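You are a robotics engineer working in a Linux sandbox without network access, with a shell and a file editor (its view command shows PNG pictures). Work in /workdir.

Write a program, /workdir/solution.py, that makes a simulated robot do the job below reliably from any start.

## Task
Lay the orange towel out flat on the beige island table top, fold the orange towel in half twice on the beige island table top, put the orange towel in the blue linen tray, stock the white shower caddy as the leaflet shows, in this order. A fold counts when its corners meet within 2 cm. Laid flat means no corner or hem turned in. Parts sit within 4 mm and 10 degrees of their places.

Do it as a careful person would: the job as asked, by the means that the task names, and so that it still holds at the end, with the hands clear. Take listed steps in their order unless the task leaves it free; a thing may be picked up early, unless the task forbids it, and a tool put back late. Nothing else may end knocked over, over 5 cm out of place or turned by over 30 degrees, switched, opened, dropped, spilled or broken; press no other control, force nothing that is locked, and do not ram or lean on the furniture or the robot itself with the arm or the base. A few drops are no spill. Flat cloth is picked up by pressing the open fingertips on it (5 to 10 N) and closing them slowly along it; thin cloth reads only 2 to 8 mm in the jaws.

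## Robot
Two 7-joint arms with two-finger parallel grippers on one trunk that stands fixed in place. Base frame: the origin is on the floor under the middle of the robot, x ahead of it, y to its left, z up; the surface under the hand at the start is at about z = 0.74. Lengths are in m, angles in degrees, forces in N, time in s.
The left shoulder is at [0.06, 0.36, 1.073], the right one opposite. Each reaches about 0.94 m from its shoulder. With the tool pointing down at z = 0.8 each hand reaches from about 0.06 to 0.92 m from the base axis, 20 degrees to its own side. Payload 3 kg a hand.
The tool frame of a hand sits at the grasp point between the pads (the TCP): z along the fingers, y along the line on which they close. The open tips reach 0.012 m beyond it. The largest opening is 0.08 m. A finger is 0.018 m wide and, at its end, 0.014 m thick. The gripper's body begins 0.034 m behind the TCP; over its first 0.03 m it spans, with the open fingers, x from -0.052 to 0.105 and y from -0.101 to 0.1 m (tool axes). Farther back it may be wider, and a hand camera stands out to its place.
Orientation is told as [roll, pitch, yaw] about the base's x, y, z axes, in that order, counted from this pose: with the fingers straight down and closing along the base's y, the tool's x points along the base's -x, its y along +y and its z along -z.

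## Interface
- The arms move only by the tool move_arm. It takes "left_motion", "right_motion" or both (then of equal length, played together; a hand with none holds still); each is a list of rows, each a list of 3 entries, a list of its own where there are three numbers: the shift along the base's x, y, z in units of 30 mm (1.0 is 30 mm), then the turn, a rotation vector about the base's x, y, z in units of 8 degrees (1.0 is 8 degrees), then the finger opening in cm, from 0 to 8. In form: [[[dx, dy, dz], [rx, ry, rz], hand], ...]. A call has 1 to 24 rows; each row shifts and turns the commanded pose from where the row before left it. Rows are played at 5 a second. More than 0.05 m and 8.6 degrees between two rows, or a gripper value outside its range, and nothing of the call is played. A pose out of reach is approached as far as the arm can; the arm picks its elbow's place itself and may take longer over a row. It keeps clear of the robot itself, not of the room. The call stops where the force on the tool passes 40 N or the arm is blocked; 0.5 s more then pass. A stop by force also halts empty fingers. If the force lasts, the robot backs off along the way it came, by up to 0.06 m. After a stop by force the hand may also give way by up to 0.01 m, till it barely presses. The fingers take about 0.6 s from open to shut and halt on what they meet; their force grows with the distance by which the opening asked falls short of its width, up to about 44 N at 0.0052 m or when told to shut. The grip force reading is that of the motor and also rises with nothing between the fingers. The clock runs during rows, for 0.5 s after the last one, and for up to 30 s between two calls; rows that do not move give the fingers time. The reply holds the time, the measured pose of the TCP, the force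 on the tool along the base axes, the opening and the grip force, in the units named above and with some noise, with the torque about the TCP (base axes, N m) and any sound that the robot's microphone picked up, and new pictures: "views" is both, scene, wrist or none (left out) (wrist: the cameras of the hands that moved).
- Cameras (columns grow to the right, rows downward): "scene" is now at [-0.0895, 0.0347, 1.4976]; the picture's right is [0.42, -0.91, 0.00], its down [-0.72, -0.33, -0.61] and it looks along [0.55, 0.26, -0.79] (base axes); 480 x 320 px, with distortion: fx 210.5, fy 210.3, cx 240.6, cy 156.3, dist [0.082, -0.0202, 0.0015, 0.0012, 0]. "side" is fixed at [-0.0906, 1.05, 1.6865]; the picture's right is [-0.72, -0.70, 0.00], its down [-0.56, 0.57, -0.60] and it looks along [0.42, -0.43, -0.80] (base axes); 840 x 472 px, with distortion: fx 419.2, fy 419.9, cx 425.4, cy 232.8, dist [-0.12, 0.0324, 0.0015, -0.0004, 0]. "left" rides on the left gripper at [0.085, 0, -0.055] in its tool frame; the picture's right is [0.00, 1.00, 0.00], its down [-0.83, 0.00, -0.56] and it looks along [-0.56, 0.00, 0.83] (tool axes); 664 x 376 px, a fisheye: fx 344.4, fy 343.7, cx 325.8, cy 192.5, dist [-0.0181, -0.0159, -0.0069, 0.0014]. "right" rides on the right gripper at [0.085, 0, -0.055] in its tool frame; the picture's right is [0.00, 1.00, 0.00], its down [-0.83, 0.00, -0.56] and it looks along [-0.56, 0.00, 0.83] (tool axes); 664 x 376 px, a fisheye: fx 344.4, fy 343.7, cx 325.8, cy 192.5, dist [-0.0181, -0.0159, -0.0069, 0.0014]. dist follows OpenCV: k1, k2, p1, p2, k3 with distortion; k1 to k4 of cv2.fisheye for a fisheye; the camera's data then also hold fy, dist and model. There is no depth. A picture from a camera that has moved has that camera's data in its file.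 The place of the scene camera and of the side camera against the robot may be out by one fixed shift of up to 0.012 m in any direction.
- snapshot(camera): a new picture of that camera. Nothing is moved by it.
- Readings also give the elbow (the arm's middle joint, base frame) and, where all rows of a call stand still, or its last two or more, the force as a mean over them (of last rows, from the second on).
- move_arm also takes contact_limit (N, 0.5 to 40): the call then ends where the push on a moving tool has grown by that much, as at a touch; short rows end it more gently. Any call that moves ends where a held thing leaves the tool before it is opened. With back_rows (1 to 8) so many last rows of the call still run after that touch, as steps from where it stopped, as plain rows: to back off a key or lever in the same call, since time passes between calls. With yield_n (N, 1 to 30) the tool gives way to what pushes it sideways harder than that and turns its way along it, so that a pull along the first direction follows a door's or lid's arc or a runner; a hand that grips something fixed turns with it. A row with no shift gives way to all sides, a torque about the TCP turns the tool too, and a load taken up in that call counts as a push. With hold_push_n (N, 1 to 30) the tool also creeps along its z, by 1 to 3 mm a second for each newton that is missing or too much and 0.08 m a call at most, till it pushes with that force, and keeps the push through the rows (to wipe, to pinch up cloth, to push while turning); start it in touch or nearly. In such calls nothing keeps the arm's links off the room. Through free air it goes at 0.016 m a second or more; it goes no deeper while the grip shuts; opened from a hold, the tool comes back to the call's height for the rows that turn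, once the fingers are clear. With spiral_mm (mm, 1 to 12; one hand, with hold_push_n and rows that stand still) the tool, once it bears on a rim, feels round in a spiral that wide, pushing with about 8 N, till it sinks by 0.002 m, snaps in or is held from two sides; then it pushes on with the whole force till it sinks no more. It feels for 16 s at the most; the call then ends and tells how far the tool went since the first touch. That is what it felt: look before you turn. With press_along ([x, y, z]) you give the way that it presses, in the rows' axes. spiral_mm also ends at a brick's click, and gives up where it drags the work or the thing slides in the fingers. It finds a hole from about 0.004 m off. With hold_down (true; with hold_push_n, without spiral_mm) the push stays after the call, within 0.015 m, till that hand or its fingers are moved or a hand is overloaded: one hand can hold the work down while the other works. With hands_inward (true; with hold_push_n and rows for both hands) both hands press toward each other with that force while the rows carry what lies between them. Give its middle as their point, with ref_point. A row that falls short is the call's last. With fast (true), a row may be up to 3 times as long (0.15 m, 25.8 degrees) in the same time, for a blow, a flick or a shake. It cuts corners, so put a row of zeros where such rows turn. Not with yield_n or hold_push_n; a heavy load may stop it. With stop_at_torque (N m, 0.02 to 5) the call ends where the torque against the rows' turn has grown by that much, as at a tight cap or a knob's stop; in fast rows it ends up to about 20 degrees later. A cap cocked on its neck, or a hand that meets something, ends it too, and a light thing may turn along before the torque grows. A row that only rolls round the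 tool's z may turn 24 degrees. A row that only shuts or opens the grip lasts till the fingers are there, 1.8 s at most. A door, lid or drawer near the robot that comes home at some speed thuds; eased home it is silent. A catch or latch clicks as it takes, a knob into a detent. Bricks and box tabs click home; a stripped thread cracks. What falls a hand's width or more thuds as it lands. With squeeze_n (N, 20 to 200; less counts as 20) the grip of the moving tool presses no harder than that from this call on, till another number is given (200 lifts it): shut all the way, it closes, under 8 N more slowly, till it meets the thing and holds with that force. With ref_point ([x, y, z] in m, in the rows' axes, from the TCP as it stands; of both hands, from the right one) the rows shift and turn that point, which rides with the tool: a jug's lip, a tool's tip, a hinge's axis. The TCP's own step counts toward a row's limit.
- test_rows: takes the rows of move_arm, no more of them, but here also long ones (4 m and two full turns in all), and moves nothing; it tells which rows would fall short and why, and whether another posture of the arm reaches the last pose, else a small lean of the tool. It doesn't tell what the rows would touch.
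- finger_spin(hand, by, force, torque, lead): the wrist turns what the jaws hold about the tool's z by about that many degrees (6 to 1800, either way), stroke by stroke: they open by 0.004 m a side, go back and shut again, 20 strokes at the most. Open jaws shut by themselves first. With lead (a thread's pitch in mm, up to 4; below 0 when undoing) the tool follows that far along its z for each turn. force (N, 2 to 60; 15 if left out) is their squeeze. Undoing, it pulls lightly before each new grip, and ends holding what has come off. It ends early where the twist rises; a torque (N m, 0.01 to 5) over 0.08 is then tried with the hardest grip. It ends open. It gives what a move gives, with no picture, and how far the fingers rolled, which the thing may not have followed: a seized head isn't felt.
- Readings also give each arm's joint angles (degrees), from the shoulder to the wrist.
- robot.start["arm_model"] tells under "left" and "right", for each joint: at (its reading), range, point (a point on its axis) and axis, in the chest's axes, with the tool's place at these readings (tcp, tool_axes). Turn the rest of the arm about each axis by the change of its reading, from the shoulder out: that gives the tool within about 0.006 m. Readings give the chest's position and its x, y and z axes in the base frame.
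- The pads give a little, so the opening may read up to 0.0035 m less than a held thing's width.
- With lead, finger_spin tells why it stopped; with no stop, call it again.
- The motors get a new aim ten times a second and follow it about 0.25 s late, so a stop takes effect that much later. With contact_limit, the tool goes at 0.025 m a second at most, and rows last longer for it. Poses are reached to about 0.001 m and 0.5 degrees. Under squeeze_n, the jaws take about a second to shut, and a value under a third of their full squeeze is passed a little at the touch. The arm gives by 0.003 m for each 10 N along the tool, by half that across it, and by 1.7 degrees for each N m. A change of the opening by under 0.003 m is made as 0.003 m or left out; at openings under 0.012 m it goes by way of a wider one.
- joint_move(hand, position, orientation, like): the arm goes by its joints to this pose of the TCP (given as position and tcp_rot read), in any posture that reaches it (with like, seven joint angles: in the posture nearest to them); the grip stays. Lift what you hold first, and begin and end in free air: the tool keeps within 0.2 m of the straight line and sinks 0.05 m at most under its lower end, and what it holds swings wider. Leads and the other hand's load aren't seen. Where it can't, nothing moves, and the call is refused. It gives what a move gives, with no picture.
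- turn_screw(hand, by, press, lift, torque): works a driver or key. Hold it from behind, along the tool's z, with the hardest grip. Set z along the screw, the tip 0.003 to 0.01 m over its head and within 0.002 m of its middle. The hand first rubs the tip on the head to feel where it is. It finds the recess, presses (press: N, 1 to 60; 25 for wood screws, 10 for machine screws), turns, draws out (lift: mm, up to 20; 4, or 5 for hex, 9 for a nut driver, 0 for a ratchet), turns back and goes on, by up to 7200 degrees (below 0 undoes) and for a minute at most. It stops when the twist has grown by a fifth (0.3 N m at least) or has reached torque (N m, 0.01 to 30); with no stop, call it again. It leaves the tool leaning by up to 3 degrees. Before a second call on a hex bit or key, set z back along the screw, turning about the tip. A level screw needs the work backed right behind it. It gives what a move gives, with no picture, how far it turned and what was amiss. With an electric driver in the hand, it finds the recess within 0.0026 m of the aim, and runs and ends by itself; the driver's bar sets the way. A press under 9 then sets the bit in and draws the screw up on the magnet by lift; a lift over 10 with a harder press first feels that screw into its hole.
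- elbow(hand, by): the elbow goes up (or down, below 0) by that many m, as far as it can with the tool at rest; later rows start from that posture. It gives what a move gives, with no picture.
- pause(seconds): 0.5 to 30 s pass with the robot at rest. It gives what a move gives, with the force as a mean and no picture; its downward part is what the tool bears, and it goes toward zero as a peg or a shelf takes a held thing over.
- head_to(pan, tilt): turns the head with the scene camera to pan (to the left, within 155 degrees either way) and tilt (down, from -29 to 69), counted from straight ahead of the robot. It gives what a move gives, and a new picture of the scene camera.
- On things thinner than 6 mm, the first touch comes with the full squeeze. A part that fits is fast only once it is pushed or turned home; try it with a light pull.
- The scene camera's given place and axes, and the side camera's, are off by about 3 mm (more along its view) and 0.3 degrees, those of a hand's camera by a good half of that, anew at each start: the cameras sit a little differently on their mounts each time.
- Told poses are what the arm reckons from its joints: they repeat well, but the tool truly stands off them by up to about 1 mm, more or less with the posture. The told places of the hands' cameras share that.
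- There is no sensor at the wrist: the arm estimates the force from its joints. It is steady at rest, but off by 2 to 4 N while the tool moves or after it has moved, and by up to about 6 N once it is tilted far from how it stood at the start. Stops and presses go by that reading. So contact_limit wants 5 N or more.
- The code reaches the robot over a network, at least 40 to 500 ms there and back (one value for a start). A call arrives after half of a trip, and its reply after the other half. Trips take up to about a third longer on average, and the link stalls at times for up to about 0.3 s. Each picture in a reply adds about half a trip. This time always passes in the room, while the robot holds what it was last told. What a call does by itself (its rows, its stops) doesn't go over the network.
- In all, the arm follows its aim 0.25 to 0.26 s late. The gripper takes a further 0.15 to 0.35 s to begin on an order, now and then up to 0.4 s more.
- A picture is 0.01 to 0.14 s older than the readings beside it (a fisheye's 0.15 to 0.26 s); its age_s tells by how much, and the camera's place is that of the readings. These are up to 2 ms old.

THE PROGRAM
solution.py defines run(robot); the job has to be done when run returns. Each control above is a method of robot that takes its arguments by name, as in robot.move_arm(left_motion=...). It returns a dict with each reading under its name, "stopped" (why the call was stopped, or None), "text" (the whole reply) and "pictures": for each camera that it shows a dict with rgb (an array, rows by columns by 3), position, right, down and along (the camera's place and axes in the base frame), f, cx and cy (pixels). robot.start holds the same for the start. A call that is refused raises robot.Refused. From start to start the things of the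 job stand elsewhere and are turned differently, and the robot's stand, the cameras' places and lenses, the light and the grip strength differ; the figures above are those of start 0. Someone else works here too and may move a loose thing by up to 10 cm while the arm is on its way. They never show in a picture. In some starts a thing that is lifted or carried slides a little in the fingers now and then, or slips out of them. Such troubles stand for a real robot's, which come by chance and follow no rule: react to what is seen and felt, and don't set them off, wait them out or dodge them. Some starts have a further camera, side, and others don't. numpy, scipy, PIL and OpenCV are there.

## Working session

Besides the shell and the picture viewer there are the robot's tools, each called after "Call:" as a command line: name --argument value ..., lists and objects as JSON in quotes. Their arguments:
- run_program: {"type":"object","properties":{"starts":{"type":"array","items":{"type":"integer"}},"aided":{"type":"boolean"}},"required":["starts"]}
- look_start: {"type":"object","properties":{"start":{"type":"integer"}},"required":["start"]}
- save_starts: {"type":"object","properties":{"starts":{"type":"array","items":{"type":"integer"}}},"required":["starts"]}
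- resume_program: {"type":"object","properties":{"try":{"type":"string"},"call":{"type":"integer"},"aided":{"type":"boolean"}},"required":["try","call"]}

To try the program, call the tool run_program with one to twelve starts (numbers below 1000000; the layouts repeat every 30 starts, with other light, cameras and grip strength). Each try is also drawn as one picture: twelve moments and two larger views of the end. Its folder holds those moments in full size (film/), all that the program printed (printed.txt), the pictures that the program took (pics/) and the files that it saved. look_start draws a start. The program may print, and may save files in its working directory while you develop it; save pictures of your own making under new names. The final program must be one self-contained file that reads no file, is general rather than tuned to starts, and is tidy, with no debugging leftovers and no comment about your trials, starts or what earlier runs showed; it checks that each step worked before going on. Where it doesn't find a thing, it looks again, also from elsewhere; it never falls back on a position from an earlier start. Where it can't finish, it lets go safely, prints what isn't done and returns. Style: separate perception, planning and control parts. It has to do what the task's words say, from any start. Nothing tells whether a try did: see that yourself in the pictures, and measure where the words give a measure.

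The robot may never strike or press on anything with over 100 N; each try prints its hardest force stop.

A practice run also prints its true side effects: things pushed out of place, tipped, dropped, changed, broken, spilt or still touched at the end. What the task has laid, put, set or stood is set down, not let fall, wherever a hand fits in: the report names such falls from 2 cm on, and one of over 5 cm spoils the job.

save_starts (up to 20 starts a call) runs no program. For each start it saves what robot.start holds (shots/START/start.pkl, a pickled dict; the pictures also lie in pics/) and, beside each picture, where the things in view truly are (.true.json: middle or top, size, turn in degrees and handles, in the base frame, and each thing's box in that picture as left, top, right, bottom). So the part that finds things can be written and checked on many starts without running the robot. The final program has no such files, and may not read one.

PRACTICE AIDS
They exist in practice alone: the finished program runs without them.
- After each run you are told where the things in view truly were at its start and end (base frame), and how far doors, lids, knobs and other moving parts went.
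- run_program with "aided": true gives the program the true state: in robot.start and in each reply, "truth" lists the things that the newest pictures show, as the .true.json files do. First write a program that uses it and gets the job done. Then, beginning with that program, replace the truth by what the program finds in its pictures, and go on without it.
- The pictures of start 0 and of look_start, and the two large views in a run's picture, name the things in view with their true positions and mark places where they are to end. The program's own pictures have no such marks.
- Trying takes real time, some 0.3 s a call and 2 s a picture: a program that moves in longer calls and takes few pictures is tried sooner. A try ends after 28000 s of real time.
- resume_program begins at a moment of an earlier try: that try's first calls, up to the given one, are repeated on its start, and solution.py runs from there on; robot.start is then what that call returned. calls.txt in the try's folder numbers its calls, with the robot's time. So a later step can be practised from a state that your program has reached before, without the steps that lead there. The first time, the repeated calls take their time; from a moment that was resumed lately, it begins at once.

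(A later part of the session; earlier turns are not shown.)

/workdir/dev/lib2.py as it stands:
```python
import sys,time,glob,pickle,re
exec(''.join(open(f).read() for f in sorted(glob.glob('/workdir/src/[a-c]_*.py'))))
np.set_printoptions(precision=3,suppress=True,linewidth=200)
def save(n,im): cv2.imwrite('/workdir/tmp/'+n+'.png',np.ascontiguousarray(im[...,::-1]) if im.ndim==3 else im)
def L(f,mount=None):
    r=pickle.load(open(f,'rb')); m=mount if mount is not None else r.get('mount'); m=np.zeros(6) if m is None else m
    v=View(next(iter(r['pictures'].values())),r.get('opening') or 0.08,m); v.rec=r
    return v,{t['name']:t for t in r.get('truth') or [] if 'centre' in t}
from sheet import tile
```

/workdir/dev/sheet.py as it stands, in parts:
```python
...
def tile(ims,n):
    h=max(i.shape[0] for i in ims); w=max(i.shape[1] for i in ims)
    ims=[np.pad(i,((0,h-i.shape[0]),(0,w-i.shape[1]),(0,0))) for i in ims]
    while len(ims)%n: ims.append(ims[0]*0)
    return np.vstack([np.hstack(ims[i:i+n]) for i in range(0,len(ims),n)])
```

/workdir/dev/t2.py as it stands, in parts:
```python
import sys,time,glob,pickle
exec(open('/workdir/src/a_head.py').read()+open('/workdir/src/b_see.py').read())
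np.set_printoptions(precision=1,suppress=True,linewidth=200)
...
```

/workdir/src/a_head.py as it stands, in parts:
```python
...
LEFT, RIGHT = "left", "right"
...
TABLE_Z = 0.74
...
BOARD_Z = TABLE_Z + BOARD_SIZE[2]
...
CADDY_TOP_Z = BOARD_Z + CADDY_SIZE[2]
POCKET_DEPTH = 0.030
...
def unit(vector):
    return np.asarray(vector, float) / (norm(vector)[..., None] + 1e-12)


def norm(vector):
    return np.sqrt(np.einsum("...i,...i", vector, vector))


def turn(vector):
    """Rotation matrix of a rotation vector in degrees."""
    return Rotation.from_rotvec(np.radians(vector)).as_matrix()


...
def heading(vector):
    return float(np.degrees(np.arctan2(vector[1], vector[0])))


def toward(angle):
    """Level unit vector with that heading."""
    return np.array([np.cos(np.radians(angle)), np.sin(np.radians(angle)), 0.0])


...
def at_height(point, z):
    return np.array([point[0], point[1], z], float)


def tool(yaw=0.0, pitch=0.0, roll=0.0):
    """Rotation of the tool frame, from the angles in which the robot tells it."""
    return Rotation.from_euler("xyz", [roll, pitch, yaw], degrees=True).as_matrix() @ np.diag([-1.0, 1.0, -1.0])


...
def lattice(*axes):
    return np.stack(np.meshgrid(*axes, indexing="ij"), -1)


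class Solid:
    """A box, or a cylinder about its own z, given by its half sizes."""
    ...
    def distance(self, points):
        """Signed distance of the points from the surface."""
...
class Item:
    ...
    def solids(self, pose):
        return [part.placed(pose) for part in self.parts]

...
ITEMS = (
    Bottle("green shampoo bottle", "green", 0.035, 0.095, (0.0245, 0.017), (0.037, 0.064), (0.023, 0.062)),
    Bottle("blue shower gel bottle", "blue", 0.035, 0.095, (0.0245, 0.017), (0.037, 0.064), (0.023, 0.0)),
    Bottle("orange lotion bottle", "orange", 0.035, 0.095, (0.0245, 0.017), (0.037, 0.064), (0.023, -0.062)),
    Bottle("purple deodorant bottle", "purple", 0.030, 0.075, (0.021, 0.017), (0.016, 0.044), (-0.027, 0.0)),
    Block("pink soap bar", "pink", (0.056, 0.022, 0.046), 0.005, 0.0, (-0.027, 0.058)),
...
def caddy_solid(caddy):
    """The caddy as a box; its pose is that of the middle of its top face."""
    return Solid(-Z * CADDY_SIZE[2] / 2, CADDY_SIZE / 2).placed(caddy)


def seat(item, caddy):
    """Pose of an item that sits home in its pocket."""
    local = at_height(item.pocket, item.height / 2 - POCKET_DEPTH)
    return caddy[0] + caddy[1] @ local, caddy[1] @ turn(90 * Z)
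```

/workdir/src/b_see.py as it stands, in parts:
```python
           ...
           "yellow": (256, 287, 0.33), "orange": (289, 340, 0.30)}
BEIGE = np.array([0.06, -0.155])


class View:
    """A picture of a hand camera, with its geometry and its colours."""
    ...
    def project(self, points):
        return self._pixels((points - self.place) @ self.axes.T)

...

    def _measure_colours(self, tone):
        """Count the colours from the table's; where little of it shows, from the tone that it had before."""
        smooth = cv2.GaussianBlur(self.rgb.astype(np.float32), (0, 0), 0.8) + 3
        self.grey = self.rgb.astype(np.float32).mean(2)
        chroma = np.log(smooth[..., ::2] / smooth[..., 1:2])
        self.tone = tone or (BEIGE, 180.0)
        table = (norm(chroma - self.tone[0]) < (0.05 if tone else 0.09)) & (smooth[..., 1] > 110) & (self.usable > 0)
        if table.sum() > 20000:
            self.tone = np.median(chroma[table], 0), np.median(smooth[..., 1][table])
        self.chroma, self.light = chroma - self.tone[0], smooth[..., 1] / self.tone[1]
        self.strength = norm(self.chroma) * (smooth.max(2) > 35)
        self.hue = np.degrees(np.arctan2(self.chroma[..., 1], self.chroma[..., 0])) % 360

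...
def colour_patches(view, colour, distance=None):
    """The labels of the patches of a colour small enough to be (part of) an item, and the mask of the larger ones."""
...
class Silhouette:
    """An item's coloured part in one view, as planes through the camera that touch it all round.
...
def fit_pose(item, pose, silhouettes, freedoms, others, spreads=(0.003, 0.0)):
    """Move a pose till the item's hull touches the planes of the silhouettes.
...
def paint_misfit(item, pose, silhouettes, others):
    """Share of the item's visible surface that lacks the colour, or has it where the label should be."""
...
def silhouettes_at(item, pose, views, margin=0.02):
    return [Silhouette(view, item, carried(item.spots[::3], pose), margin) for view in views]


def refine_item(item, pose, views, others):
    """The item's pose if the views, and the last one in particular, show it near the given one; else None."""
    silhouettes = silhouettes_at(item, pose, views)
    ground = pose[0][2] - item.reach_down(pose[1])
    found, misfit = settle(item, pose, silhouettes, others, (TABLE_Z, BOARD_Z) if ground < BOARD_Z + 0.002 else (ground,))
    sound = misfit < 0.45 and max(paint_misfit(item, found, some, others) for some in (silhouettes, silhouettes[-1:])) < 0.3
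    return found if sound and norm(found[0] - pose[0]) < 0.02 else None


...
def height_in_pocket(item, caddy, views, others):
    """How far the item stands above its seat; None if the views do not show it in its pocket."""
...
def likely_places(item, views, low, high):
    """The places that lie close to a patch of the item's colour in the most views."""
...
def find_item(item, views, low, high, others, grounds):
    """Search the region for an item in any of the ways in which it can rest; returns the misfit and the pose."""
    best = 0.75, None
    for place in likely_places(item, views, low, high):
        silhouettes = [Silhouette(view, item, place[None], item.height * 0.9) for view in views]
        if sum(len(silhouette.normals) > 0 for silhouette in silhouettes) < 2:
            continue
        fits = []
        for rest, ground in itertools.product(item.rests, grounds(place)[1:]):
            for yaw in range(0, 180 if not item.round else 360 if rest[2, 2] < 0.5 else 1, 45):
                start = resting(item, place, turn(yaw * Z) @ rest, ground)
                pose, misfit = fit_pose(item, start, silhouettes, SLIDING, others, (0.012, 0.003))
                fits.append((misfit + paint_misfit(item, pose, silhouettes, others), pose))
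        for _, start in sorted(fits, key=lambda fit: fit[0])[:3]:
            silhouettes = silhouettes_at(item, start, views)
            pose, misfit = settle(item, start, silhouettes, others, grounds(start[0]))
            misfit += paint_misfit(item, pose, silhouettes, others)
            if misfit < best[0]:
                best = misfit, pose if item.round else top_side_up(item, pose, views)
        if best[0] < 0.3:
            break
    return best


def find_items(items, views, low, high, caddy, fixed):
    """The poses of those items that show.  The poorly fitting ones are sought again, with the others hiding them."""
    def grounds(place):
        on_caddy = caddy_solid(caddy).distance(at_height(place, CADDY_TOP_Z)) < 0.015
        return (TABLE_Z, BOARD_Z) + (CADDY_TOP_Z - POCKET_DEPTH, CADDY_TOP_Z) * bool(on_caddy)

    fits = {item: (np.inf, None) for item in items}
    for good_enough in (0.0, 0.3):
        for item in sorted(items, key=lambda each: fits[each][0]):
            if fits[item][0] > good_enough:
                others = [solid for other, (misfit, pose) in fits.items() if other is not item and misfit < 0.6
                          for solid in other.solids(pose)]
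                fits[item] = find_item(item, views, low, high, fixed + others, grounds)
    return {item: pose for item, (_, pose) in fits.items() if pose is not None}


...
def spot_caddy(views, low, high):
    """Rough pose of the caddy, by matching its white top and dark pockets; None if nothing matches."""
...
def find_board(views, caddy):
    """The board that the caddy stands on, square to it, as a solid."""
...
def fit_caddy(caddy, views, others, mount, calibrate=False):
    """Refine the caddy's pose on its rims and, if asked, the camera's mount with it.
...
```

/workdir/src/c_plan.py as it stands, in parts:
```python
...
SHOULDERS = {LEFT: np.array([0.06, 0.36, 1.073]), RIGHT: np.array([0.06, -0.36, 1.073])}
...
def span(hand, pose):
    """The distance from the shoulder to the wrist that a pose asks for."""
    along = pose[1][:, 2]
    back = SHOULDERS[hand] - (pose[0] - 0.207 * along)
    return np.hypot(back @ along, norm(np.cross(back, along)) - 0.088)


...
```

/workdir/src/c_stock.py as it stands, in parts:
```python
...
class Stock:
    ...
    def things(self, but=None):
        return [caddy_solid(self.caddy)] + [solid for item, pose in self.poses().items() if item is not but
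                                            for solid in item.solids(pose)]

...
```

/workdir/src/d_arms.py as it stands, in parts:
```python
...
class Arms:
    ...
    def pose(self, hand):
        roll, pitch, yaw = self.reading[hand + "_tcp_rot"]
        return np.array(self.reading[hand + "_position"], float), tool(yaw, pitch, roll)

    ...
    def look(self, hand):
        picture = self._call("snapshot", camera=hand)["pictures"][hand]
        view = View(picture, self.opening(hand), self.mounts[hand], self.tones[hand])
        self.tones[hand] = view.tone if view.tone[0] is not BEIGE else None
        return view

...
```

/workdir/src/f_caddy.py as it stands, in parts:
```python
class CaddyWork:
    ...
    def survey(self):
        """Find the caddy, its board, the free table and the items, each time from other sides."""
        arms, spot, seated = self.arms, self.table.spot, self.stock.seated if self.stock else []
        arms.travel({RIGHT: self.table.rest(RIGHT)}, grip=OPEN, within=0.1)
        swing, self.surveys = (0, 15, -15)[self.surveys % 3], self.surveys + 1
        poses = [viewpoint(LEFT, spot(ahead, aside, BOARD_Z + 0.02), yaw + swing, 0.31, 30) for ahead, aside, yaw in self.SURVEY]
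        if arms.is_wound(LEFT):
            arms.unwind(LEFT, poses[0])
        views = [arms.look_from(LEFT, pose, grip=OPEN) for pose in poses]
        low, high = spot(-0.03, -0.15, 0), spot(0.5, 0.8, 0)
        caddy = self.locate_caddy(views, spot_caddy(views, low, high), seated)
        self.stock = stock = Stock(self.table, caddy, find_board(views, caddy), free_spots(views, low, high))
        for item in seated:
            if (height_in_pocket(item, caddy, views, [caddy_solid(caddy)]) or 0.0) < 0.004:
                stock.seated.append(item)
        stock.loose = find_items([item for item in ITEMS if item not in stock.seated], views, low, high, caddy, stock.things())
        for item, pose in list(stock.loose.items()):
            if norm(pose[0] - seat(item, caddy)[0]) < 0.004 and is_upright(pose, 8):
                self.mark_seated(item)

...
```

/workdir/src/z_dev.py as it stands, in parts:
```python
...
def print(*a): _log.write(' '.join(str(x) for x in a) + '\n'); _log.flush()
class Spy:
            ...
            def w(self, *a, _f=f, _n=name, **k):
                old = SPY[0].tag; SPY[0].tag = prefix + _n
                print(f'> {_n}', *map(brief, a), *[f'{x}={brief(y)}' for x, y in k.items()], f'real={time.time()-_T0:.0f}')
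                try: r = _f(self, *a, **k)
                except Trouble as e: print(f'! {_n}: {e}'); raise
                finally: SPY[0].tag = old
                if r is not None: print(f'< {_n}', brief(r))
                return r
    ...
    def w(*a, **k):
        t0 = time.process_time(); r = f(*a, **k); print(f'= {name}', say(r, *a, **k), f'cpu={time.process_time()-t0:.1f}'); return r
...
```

```bash
cd /workdir/dev && cat > t4.py <<'E'
# t4.py RUN [starts] : redo every survey of a run offline; print only faults
from lib2 import *
import types
def surveys(d):
    fs=sorted(glob.glob(d+'/snap_*_left_c_survey.pkl')+glob.glob(d+'/snap_*_left_c_locate_caddy.pkl')); out=[]; prev='locate'
    for f in fs:
        if 'survey' in f and 'locate' in prev: out.append([])
        out[-1].append(f); prev=f
    return [o for o in out if 'locate' in o[-1]]
def load(fs):
    views=[];T={};tone=None
    for f in fs:
        r=pickle.load(open(f,'rb')); v=View(next(iter(r['pictures'].values())),r['opening'],r['mount'],tone); tone=v.tone if v.tone[0] is not BEIGE else None
        views.append(v); T.update({t['name']:t for t in r.get('truth') or [] if 'centre' in t})
    return views,T
def region(d):
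    m=re.search(r'edge=([-\d.]+) lane=([-\d.]+)',open(d+'/log.txt').read()); e,l=map(float,m.groups()); return np.array([e-0.03,l-0.15,0]),np.array([e+0.5,l+0.8,0])
if __name__=='__main__':
  for d in sorted(glob.glob(f'/workdir/runs/{sys.argv[1]}_start*'),key=lambda d:int(d.split('start')[1])):
    s=d.split('start')[1]
    if len(sys.argv)>2 and s not in sys.argv[2].split(','): continue
    low,high=region(d)
    for k,fs in enumerate(surveys(d)):
        views,T=load(fs); t0=time.time(); c=spot_caddy(views[:6],low,high)
        seated=[i for i in ITEMS if i.name in T and norm(T[i.name]['centre']-seat(i,c)[0])<0.008]
        fit=fit_caddy(c,views,[x for i in seated for x in i.solids(seat(i,c))],views[0].__dict__.get('m',pickle.load(open(fs[0],'rb'))['mount']),calibrate=k==0)
        if not fit: print(s,k,'NO CADDY'); continue
        c=fit[0]; msg=''
        try: b=find_board(views,c); msg+=f' board{((b.centre-c[0])[:2]*1e3+[86,15]).round()}'
        except Trouble: msg+=' NOBOARD'
        found=find_items([i for i in ITEMS if i not in seated],views,low,high,c,[caddy_solid(c)]+[x for i in seated for x in i.solids(seat(i,c))])
        for i in ITEMS:
            if i in seated: h=height_in_pocket(i,c,views,[caddy_solid(c)]); msg+=f' h{i.colour[0]}={h and round(h*1e3,1)}'
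            elif i not in found: msg+=f' MISSING {i.colour}'
            elif i.name in T and norm(found[i][0]-T[i.name]['centre'])>0.0025: msg+=f" {i.colour}{((found[i][0]-T[i.name]['centre'])*1e3).round(1)}t{T[i.name]['tilt']}"
        print(s,k,msg,f'{time.time()-t0:.0f}s',flush=True)
E
cat > j6.py <<'E'
from lib2 import *
def bend(hand,pose):
    along=pose[1][:,2]; back=pose[0]-0.207*along-SHOULDERS[hand]; out=unit(back*(1,1,0))
    slope=np.arctan2(along[2],along@out)
    ahead,up=back@out+0.088*np.sin(slope),back[2]-0.088*np.cos(slope); s=np.hypot(ahead,up)
    return np.degrees(np.arctan2(up,ahead)-np.arccos(np.clip((0.0475+s*s)/(0.785*s),-1,1))-slope)-12
R=[]
for f in glob.glob('/workdir/runs/041*/log.txt'):
    for m in re.finditer(r'l: (\[.*?\]) (\[.*?\]) F.*? j=(\[.*?\])',open(f).read()):
        p,r,j=map(eval,m.groups()); P=(np.array(p),tool(r[2],r[1],r[0])); R.append((bend(LEFT,P),span(LEFT,P),*j))
R=np.array(R); g=(abs(R[:,4])<20)&(abs(R[:,6])<20); print(len(R),g.sum(),np.percentile(R[g,0]-R[g,7],[0,5,50,95,100]))
for lo in range(-50,60,10):
    g=(R[:,0]>lo)&(R[:,0]<=lo+10)
    if g.any(): print(lo,g.sum(),'|j3|',np.percentile(abs(R[g,4]),[50,90]),'j6',np.percentile(R[g,7],[0,50]))
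for lo in np.arange(0.2,0.42,0.02):
    g=(R[:,1]>lo)&(R[:,1]<=lo+.02)
    if g.any(): print(round(lo,2),g.sum(),'|j3|',np.percentile(abs(R[g,4]),[50,90]),'j4',R[g,5].max())
E
python j6.py; sed -i 's/^POCKET_DEPTH = .*/POCKET_DEPTH = 0.028/' ../src/a_head.py; python t4.py 041
```

```text
1545 576 [-2.075 -1.075 -0.082  0.606  2.185]
-40 11 |j3| [ 31. 132.] j6 [-33. -33.]
-30 32 |j3| [48.  57.9] j6 [-31. -13.]
-20 30 |j3| [50. 69.] j6 [-18. -10.]
-10 19 |j3| [50.  75.6] j6 [-6.  3.]
0 30 |j3| [32.5 56. ] j6 [ 3.  16.5]
10 137 |j3| [24. 58.] j6 [10. 19.]
20 198 |j3| [22. 37.] j6 [20. 26.]
30 229 |j3| [19.  60.2] j6 [30. 38.]
40 533 |j3| [20. 68.] j6 [40. 48.]
50 192 |j3| [29.  94.1] j6 [50. 55.]
0.22 3 |j3| [130.  131.6] j4 167.0
0.24 4 |j3| [ 84.5 140. ] j4 165.0
0.26 17 |j3| [ 23. 122.] j4 165.0
0.28 47 |j3| [ 15.  121.4] j4 162.0
0.3 29 |j3| [25. 70.] j4 158.0
0.32 34 |j3| [23.  48.7] j4 155.0
0.34 65 |j3| [20.  55.6] j4 151.0
0.36 85 |j3| [22. 59.] j4 147.0
0.38 95 |j3| [24. 75.] j4 143.0
0.4 155 |j3| [26.  69.6] j4 140.0
90 0  board[1. 2.] green[1.1 2.7 0.5]t0 7s
90 1  board[ 1. -0.] hg=-1.0 hb=-2.0 ho=-0.7 hp=-1.0 hp=0.4 hy=-2.3 1s
90 2  board[1. 2.] hg=-1.0 hb=-2.4 ho=-0.6 hp=-1.1 hp=0.7 hy=-2.7 2s
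91 0  board[1. 0.] blue[ -98.9 -774.9    9.5]t90 10s
91 1  board[1. 0.] 9s
91 2  board[1. 2.] blue[ 2.9  1.1 -0.5]t90 9s
93 0  board[1. 2.] 6s
93 1  board[1. 2.] hg=-1.6 hb=-2.1 3s
93 2  board[1. 2.] hg=-1.0 hb=-2.1 3s
96 0  board[ 1. -0.] 8s
97 0  board[1. 2.] 7s
97 1  board[1. 2.] 4s
98 0  board[1. 2.] blue[ -25.2 -762.3   10.5]t90 6s
98 1  board[ 1. -0.] 6s
104 0  board[1. 2.] 8s
104 1  board[1. 2.] 6s
104 2  board[1. 2.] 6s
108 0  board[-1.  2.] 5s
108 1  board[1. 2.] hg=-1.3 hb=-2.6 ho=-0.6 hp=-1.1 hp=0.7 yellow[ 4.5 -4.1 13. ]t90 4s
108 2  board[1. 2.] hg=-1.2 hb=-1.9 ho=-0.5 hp=-1.9 hp=0.7 yellow[ 4.1 -4.1 10.8]t90 4s
111 0  board[1. 2.] 5s
112 0  NOBOARD 7s
112 1  NOBOARD 4s
112 2  NOBOARD 6s
116 0  board[-1.  2.] 5s
116 1  board[-1. -0.] 5s
116 2  board[1. 2.] hg=-1.1 hb=-2.1 ho=-0.3 hp=-1.3 hp=0.3 2s
117 0  board[1. 2.] 5s
117 1  board[ 1. -0.] hg=-1.3 hb=-1.7 ho=-0.9 hp=-0.8 hp=0.9 2s
```

```bash
cd /workdir/dev && cat > t5.py <<'E'
from t4 import *
d='/workdir/runs/041_start112'; views,T=load(surveys(d)[0])
for s in (90,91,93,96,97,98,104,108,111,112,116,117):
    d=f'/workdir/runs/041_start{s}'; views,T=load(surveys(d)[0]); c=np.array(T['white shower caddy']['centre'])
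    P=lattice(np.arange(-0.22,-0.07,0.005),np.arange(-0.13,0.1,0.005),[0]).reshape(-1,3)+at_height(c,BOARD_Z)
    v=views[3]; px=v.project(P).round().astype(int); ok=(px[:,0]>0)&(px[:,0]<664)&(px[:,1]>0)&(px[:,1]<376); px=px[ok]
    ch=np.median(v.chroma[px[:,1],px[:,0]],0); print(s,'tone',v.tone[0],round(v.tone[1]),[w.tone[0] is BEIGE for w in views].count(True),'board',ch,round(heading(ch)),norm(ch).round(3),np.median(v.light[px[:,1],px[:,0]]).round(2))
def dbg(s,k,col):
    d=f'/workdir/runs/041_start{s}'; views,T=load(surveys(d)[k]); low,high=region(d); it=[i for i in ITEMS if i.colour==col][0]
    print(s,T[it.name]['centre'],likely_places(it,views,low,high))
    for p in likely_places(it,views,low,high): print('  ',[len(Silhouette(v,it,p[None],it.height*0.9).normals) for v in views])
    print(find_item(it,views,low,high,[],lambda p:(TABLE_Z,BOARD_Z)))
    ims=[]
    for v in views:
        im=v.rgb.copy(); l,L_=colour_patches(v,col); im[l>0]=(255,0,255); im[L_>0]=(0,255,255); ims.append(cv2.resize(im[::-1,::-1],(400,226)))
    return ims
save('a',tile(dbg(91,0,'blue')[:8]+(dbg(108,1,'yellow')),4))
E
python t5.py
```

```text
90 tone [ 0.043 -0.169] 162 0 board [-0.144  0.06 ] 157 0.155 0.84
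91 tone [ 0.044 -0.132] 180 0 board [-0.14   0.063] 156 0.153 0.79
93 tone [ 0.087 -0.232] 177 0 board [-0.126  0.051] 158 0.136 0.75
96 tone [ 0.043 -0.121] 206 0 board [-0.127  0.064] 153 0.143 0.77
97 tone [ 0.06  -0.193] 156 0 board [-0.137  0.052] 159 0.146 0.79
98 tone [ 0.073 -0.208] 183 0 board [-0.141  0.048] 161 0.149 0.79
104 tone [ 0.073 -0.192] 173 0 board [-0.145  0.059] 158 0.156 0.74
108 tone [ 0.033 -0.156] 202 0 board [-0.131  0.071] 152 0.148 0.82
111 tone [ 0.077 -0.147] 168 0 board [-0.125  0.057] 156 0.137 0.68
112 tone [ 0.099 -0.14 ] 197 1 board [-0.085 -0.027] -162 0.089 0.73
116 tone [ 0.043 -0.098] 201 0 board [-0.125  0.063] 153 0.14 0.81
117 tone [ 0.043 -0.146] 175 0 board [-0.151  0.06 ] 158 0.162 0.79
91 [0.476, 0.881, 0.758] [array([0.478, 0.847, 0.764]), array([0.482, 0.902, 0.753]), array([0.352, 0.161, 0.812])]
   [0, 36, 0, 36, 36, 36, 36, 36, 0]
   [0, 36, 0, 36, 36, 36, 36, 36, 0]
   [0, 36, 0, 0, 0, 0, 0, 0, 36]
(np.float64(0.3831181414799984), (array([0.377, 0.113, 0.767]), array([[ 0.   ,  0.185,  0.983],
       [-0.   ,  0.983, -0.185],
       [-1.   ,  0.   ,  0.   ]])))
108 [0.544, 0.424, 0.75] [array([0.541, 0.423, 0.765]), array([0.573, 0.444, 0.762]), array([0.533, 0.474, 0.782])]
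   [36, 36, 36, 36, 36, 0, 0]
   [0, 36, 36, 0, 36, 0, 0]
   [0, 36, 36, 0, 36, 0, 0]
(np.float64(0.6359942634471281), (array([0.549, 0.42 , 0.763]), array([[ 0.695, -0.719,  0.   ],
       [ 0.719,  0.695,  0.   ],
       [ 0.   ,  0.   ,  1.   ]])))
```

View /workdir/tmp/a.png

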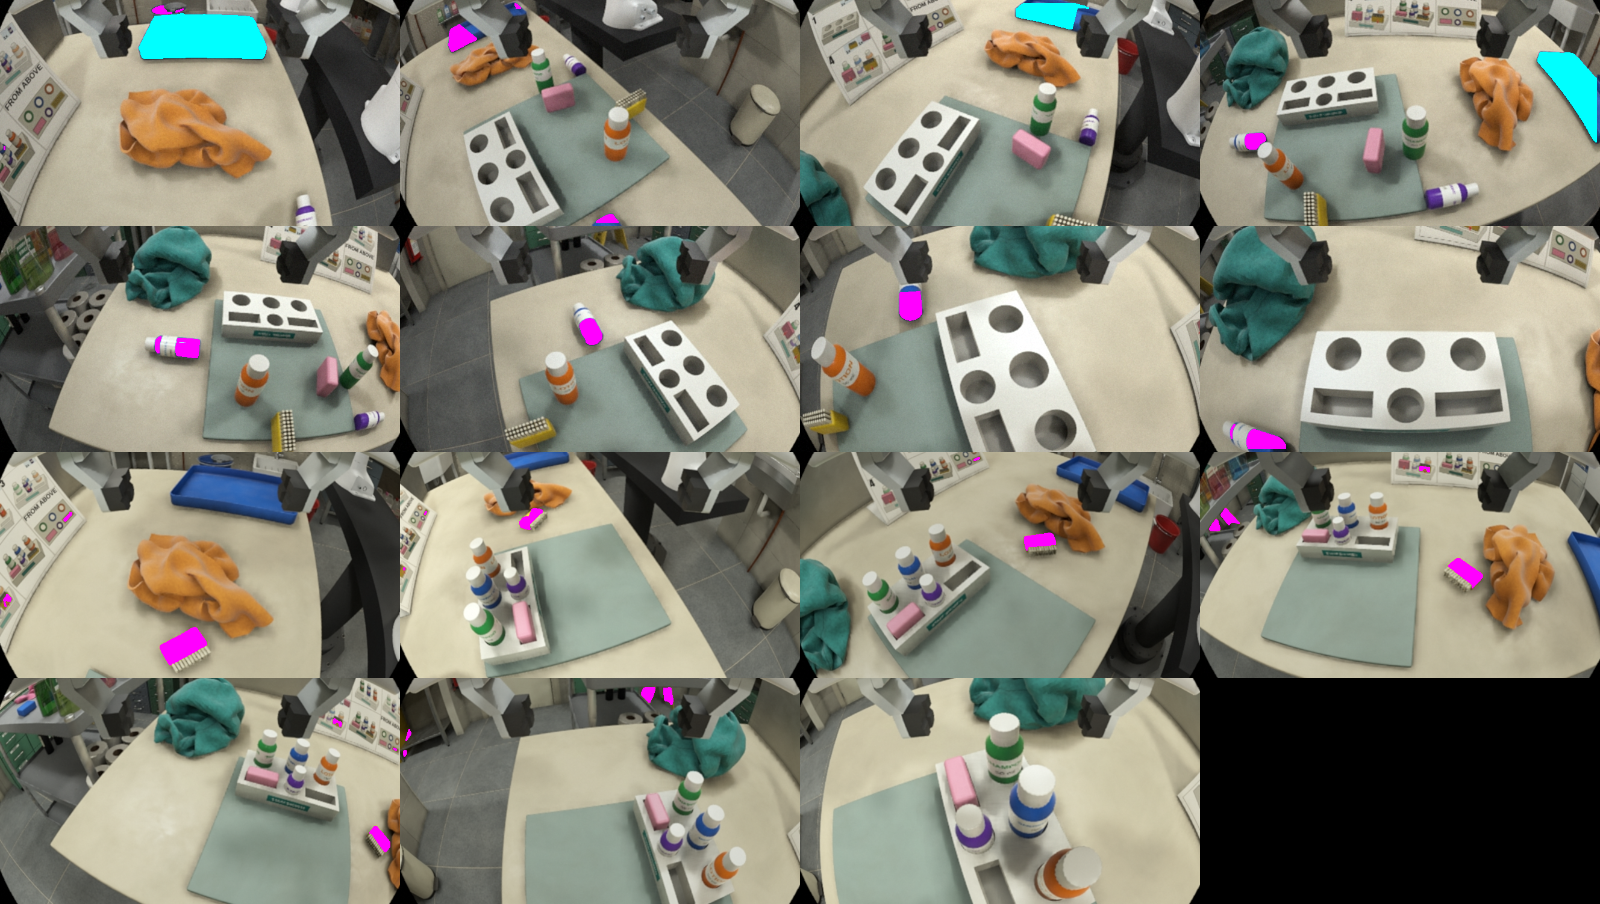

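```bash
cd /workdir && python - <<'E'
import re
p='src/b_see.py'; s=open(p).read()
old=s[s.index("    def _measure_colours(self, tone):"):s.index("        self.chroma, self.light =")]
new='''    def _measure_colours(self, tone):
        """Count the colours from the table's; where little of it shows, from the tone that it had before."""
        smooth = cv2.GaussianBlur(self.rgb.astype(np.float32), (0, 0), 0.8) + 3
        self.grey = self.rgb.astype(np.float32).mean(2)
        chroma, bright = np.log(smooth[..., ::2] / smooth[..., 1:2]), (smooth[..., 1] > 100) & (self.usable > 0)
        self.tone = tone or (commonest(chroma[bright], BEIGE, 0.25), 180.0)
        table = (norm(chroma - self.tone[0]) < 0.05) & bright
        if table.sum() > 20000:
            self.tone = np.median(chroma[table], 0), np.median(smooth[..., 1][table])
'''
s=s.replace(old,new)
s=s.replace('''BEIGE = np.array([0.06, -0.155])

''','''BEIGE = np.array([0.07, -0.17])


def commonest(pairs, guess, reach):
    """The commonest of the pairs of values that lie within reach of a guess."""
    counts, *edges = np.histogram2d(*pairs.T, 50, np.column_stack([guess - reach, guess + reach]))
    cell = np.unravel_index(ndimage.gaussian_filter(counts, 1.5).argmax(), counts.shape)
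    return np.array([edge[index:index + 2].mean() for edge, index in zip(edges, cell)])

''')
s=s.replace("in itertools.product(item.rests, grounds(place)[1:])","in itertools.product(item.rests, grounds(place))")
s=s.replace('''            misfit += paint_misfit(item, pose, silhouettes, others)
            if misfit < best[0]:''','''            misfit += paint_misfit(item, pose, silhouettes, others) + 1 / max(1, support(silhouettes)) ** 2
            if misfit < best[0] and (pose[0][:2] > low[:2]).all() and (pose[0][:2] < high[:2]).all():''')
s=s.replace("if sum(len(silhouette.normals) > 0 for silhouette in silhouettes) < 2:","if support(silhouettes) < 2:")
s=s.replace('''def refine_item(''','''def support(silhouettes):
    return sum(len(silhouette.normals) > 0 for silhouette in silhouettes)


def refine_item(''')
s=s.replace('''def find_items(items, views, low, high, caddy, fixed):''','''def find_items(items, views, low, high, caddy, board, fixed):''')
s=s.replace('''        return (TABLE_Z, BOARD_Z) + (CADDY_TOP_Z - POCKET_DEPTH, CADDY_TOP_Z) * bool(on_caddy)
''','''        off_board = Solid(board.centre, board.half + Z, board.rotation).distance(place)
        return ([TABLE_Z] * bool(off_board > -0.025) + [BOARD_Z] * bool(off_board < 0.025)
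                + [CADDY_TOP_Z - POCKET_DEPTH, CADDY_TOP_Z] * bool(on_caddy))
''')
s=s.replace("    best = 0.75, None\n","    best = 0.8, None\n").replace("        if best[0] < 0.3:\n","        if best[0] < 0.35:\n").replace("for good_enough in (0.0, 0.3):","for good_enough in (0.0, 0.35):")
open(p,'w').write(s)
p='src/d_arms.py'; s=open(p).read()
s=s.replace("self.tones[hand] = view.tone if view.tone[0] is not BEIGE else None","self.tones[hand] = view.tone")
open(p,'w').write(s)
p='src/f_caddy.py'; s=open(p).read()
s=s.replace('''        stock.loose = find_items([item for item in ITEMS if item not in stock.seated], views, low, high, caddy, stock.things())
''','''        sought = [item for item in ITEMS if item not in stock.seated]
        stock.loose = find_items(sought, views, low, high, caddy, stock.board, stock.things())
''')
open(p,'w').write(s)
p='dev/t4.py'; s=open(p).read()
s=s.replace("tone=v.tone if v.tone[0] is not BEIGE else None","tone=v.tone").replace("views,low,high,c,[caddy","views,low,high,c,b,[caddy")
open(p,'w').write(s)
E
cd dev; python t4.py 041 | grep -vE "board\[[-0-9. ]*\]( h[a-z]=[-0-9.]*)* [0-9]+s"; cat > t6.py <<'E'
# held pose variants
from lib2 import *
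def cases(run):
  for d in sorted(glob.glob(f'/workdir/runs/{run}_start*')):
    lines=open(d+'/log.txt').read().split('\n'); snap=None
    for l in lines:
        m=re.match(r'\s+(\d+) snap left (\S+)',l)
        if m: snap=f'{d}/snap_{int(m.group(1)):03d}_left_{m.group(2)}.pkl'
        m=re.match(r'= held_pose (\w+) P\((\[.*?\]) z=(\[.*?\]) x=(\S+)\).* shift \[(.*?)\] turn \[(.*?)\]',l)
        if m:
            it=[i for i in ITEMS if i.colour==m.group(1)][0]; v,T=L(snap); r=v.rec['reading']; a=r['left_tcp_rot']; g=(np.array(r['left_position']),tool(a[2],a[1],a[0]))
            z=unit(np.array(eval(m.group(3))))
            if z[2]<0.8 or it.name not in T: continue
            x=toward(float(m.group(4))); x=unit(x-z*(x@z)); R=np.column_stack([x,np.cross(z,x),z])
            sh,tu=(np.array(m.group(k).split(),float) for k in (5,6))
            yield d.split('start')[1],it,v,T[it.name],g,(np.array(eval(m.group(2)))-g[1]@sh/1e3,turn(-g[1]@tu)@R)
def fr(g,P): P=np.diag(P); return np.hstack([P[:,:3]@g[1].T,P[:,3:]@g[1].T])
if __name__=='__main__':
  V={'firm0':([.001,.0005,.001,.2,.7,.2],(.002,0)),'firm2':([.001,.0005,.001,.2,.7,.2],(.002,.002)),'loose':([.006,.0005,.006,.2,10,.2],(.006,.002,0))}
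  E={k:[] for k in ['prior',*V]}
  for s,it,v,t,g,p in cases(sys.argv[1]):
    sil=silhouettes_at(it,p,[v],0.025); fits={'prior':(p,fit_pose(it,p,sil,fr(g,[1e-5]*6),[],(0,))[1])}
    fits.update({k:fit_pose(it,p,sil,fr(g,P),[],sp) for k,(P,sp) in V.items()})
    fwd=unit(np.cross(g[1][:,1],Z)); o=f"{s} {it.colour[:3]} lean{np.degrees(np.arccos(-g[1][2,2])):.0f} t{t['tilt']}"
    for k,(q,m) in fits.items():
        e=(q[0]-t['centre'])*1e3; ti=np.degrees(np.arcsin(q[1][:,2]@fwd)); o+=f' | {e@fwd:4.1f} {e[2]:4.1f} {ti:4.1f} m{m:.2f}'; E[k].append((it.round,e@fwd,e@g[1][:,1],e[2],ti,m))
    if len(sys.argv)>2 and (not it.round or g[1][2,2]>-0.9): print(o)
  for k,e in E.items():
    e=np.array(e)
    for r in (1,0): x=e[e[:,0]==r,1:]; print(k,'round' if r else 'block',len(x),'rms',np.sqrt((x**2).mean(0)).round(2),'max',abs(x).max(0).round(2))
E
python t6.py 041 v
```

```text
90 0  board[1. 2.] green[1.1 2.6 0.5]t0 8s
91 2  board[1. 2.] blue[ 2.9  1.1 -0.5]t90 9s
108 1  board[1. 2.] hg=-1.3 hb=-2.6 ho=-0.6 hp=-1.1 hp=0.7 yellow[ 1.2 -2.9  0. ]t90 3s
108 2  board[1. 2.] hg=-1.2 hb=-1.9 ho=-0.5 hp=-1.9 hp=0.7 yellow[ 0.7 -2.8  0. ]t90 3s
108 pin lean30 t1 |  0.7 -0.5 -0.0 m0.39 |  0.9  0.2 -0.1 m0.20 |  0.8  0.0 -0.0 m0.21 |  0.7  0.3  0.2 m0.20
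111 pin lean30 t0 | -0.6 -0.1 -0.2 m0.15 | -0.5  0.4 -0.1 m0.02 | -0.4  0.1 -0.2 m0.06 | -1.0  1.1  2.2 m0.01
111 yel lean30 t1 |  0.6  0.2  0.3 m0.16 |  1.1  0.5  0.2 m0.04 |  0.7  0.5  0.3 m0.07 |  3.5 -0.1 -1.4 m0.01
116 pin lean30 t1 |  0.9  0.6 -0.1 m0.50 | -1.5  0.2 -1.2 m0.16 |  0.0  0.0 -0.4 m0.39 | -2.6  0.6 -0.8 m0.14
117 pin lean30 t1 | -0.5  1.5  0.0 m0.59 | -2.1  0.6 -0.5 m0.15 | -1.3  0.7 -0.2 m0.31 | -3.6 -0.4  5.5 m0.16
90 blu lean52 t1 |  1.5  0.8  0.3 m0.54 |  4.3  0.0  0.3 m0.27 |  2.5  0.5  0.3 m0.46 |  5.1 -0.0  1.6 m0.19
90 pin lean30 t1 |  0.4 -0.1 -0.3 m0.76 |  0.3  1.2 -0.3 m0.69 | -0.1  0.4 -0.4 m0.76 | -14.3  2.7 -15.2 m0.52
90 yel lean30 t2 | -0.5  0.3 -0.0 m0.65 | -1.7  0.5 -0.0 m0.18 | -1.1  0.4 -0.0 m0.43 | -1.7  0.9  0.4 m0.18
93 ora lean45 t0 |  1.0 -1.0 -0.3 m0.48 |  3.5 -0.9  0.0 m0.09 |  2.1 -0.9 -0.4 m0.30 |  4.4 -0.6  2.8 m0.05
96 pin lean30 t0 | -0.1  0.2 -0.1 m0.36 | -1.3 -0.2 -0.3 m0.10 | -0.5 -0.3 -0.2 m0.15 | -1.7 -0.1 -0.1 m0.10
96 yel lean30 t0 |  1.3  1.7  0.0 m0.46 |  1.2  1.0 -0.2 m0.05 |  1.1  1.2 -0.1 m0.26 |  2.1  1.3 -2.7 m0.04
97 pur lean38 t1 | -0.8 -0.9  0.4 m0.53 |  2.0 -1.3  0.5 m0.17 |  0.2 -1.1  0.3 m0.38 |  3.7 -1.2  5.3 m0.08
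97 pur lean43 t5 |  4.0 -0.8 -0.3 m0.14 |  4.7 -0.9 -0.3 m0.08 |  4.3 -0.9 -0.3 m0.10 |  4.9 -0.9  0.1 m0.08
97 pin lean30 t1 |  0.1 -0.2 -0.3 m0.49 | -0.8  0.9 -0.2 m0.13 | -0.0  0.4 -0.3 m0.34 | -1.1  0.4  2.0 m0.12
97 yel lean30 t0 | -0.7 -0.4  0.0 m0.09 | -0.9 -0.3  0.0 m0.02 | -0.8 -0.3  0.0 m0.05 | -0.9 -0.2 -0.1 m0.02
98 blu lean45 t0 |  0.2  0.3  0.1 m0.77 |  1.5  1.2 -0.3 m0.38 |  1.0  1.0 -0.1 m0.49 |  5.2 -0.6  0.9 m0.39
98 pin lean30 t0 |  0.2  0.1  0.3 m0.17 |  0.2 -0.2  0.2 m0.04 |  0.2  0.0  0.3 m0.14 |  0.7 -1.5  1.4 m0.03
98 pin lean30 t1 |  1.6 -0.1 -0.1 m0.39 |  0.4 -0.2 -0.7 m0.19 |  1.0 -0.4 -0.3 m0.28 | -1.0  0.2  0.2 m0.18
98 yel lean30 t3 |  0.6  1.2 -0.1 m0.29 |  0.1  0.7 -0.3 m0.19 |  0.3  1.2 -0.2 m0.23 | -0.3 -3.2 -4.8 m0.04
prior round 37 rms [1.2  0.72 0.94 0.27 0.35] max [4.03 1.64 3.5  0.81 0.77]
prior block 14 rms [0.75 0.54 0.75 0.17 0.43] max [1.55 0.99 1.71 0.31 0.76]
firm0 round 37 rms [1.53 0.9  0.87 0.34 0.19] max [4.71 2.25 1.87 0.84 0.38]
firm0 block 14 rms [1.08 0.63 0.6  0.43 0.22] max [2.09 1.12 1.16 1.18 0.69]
firm2 round 37 rms [1.25 0.75 0.84 0.31 0.25] max [4.32 1.69 2.86 0.89 0.49]
firm2 block 14 rms [0.73 0.53 0.56 0.23 0.32] max [1.25 0.91 1.24 0.44 0.76]
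loose round 37 rms [2.03 0.9  2.09 1.94 0.16] max [5.24 2.3  4.45 5.33 0.39]
loose block 14 rms [4.25 0.63 1.32 4.67 0.18] max [14.31  1.1   3.22 15.19  0.52]
```

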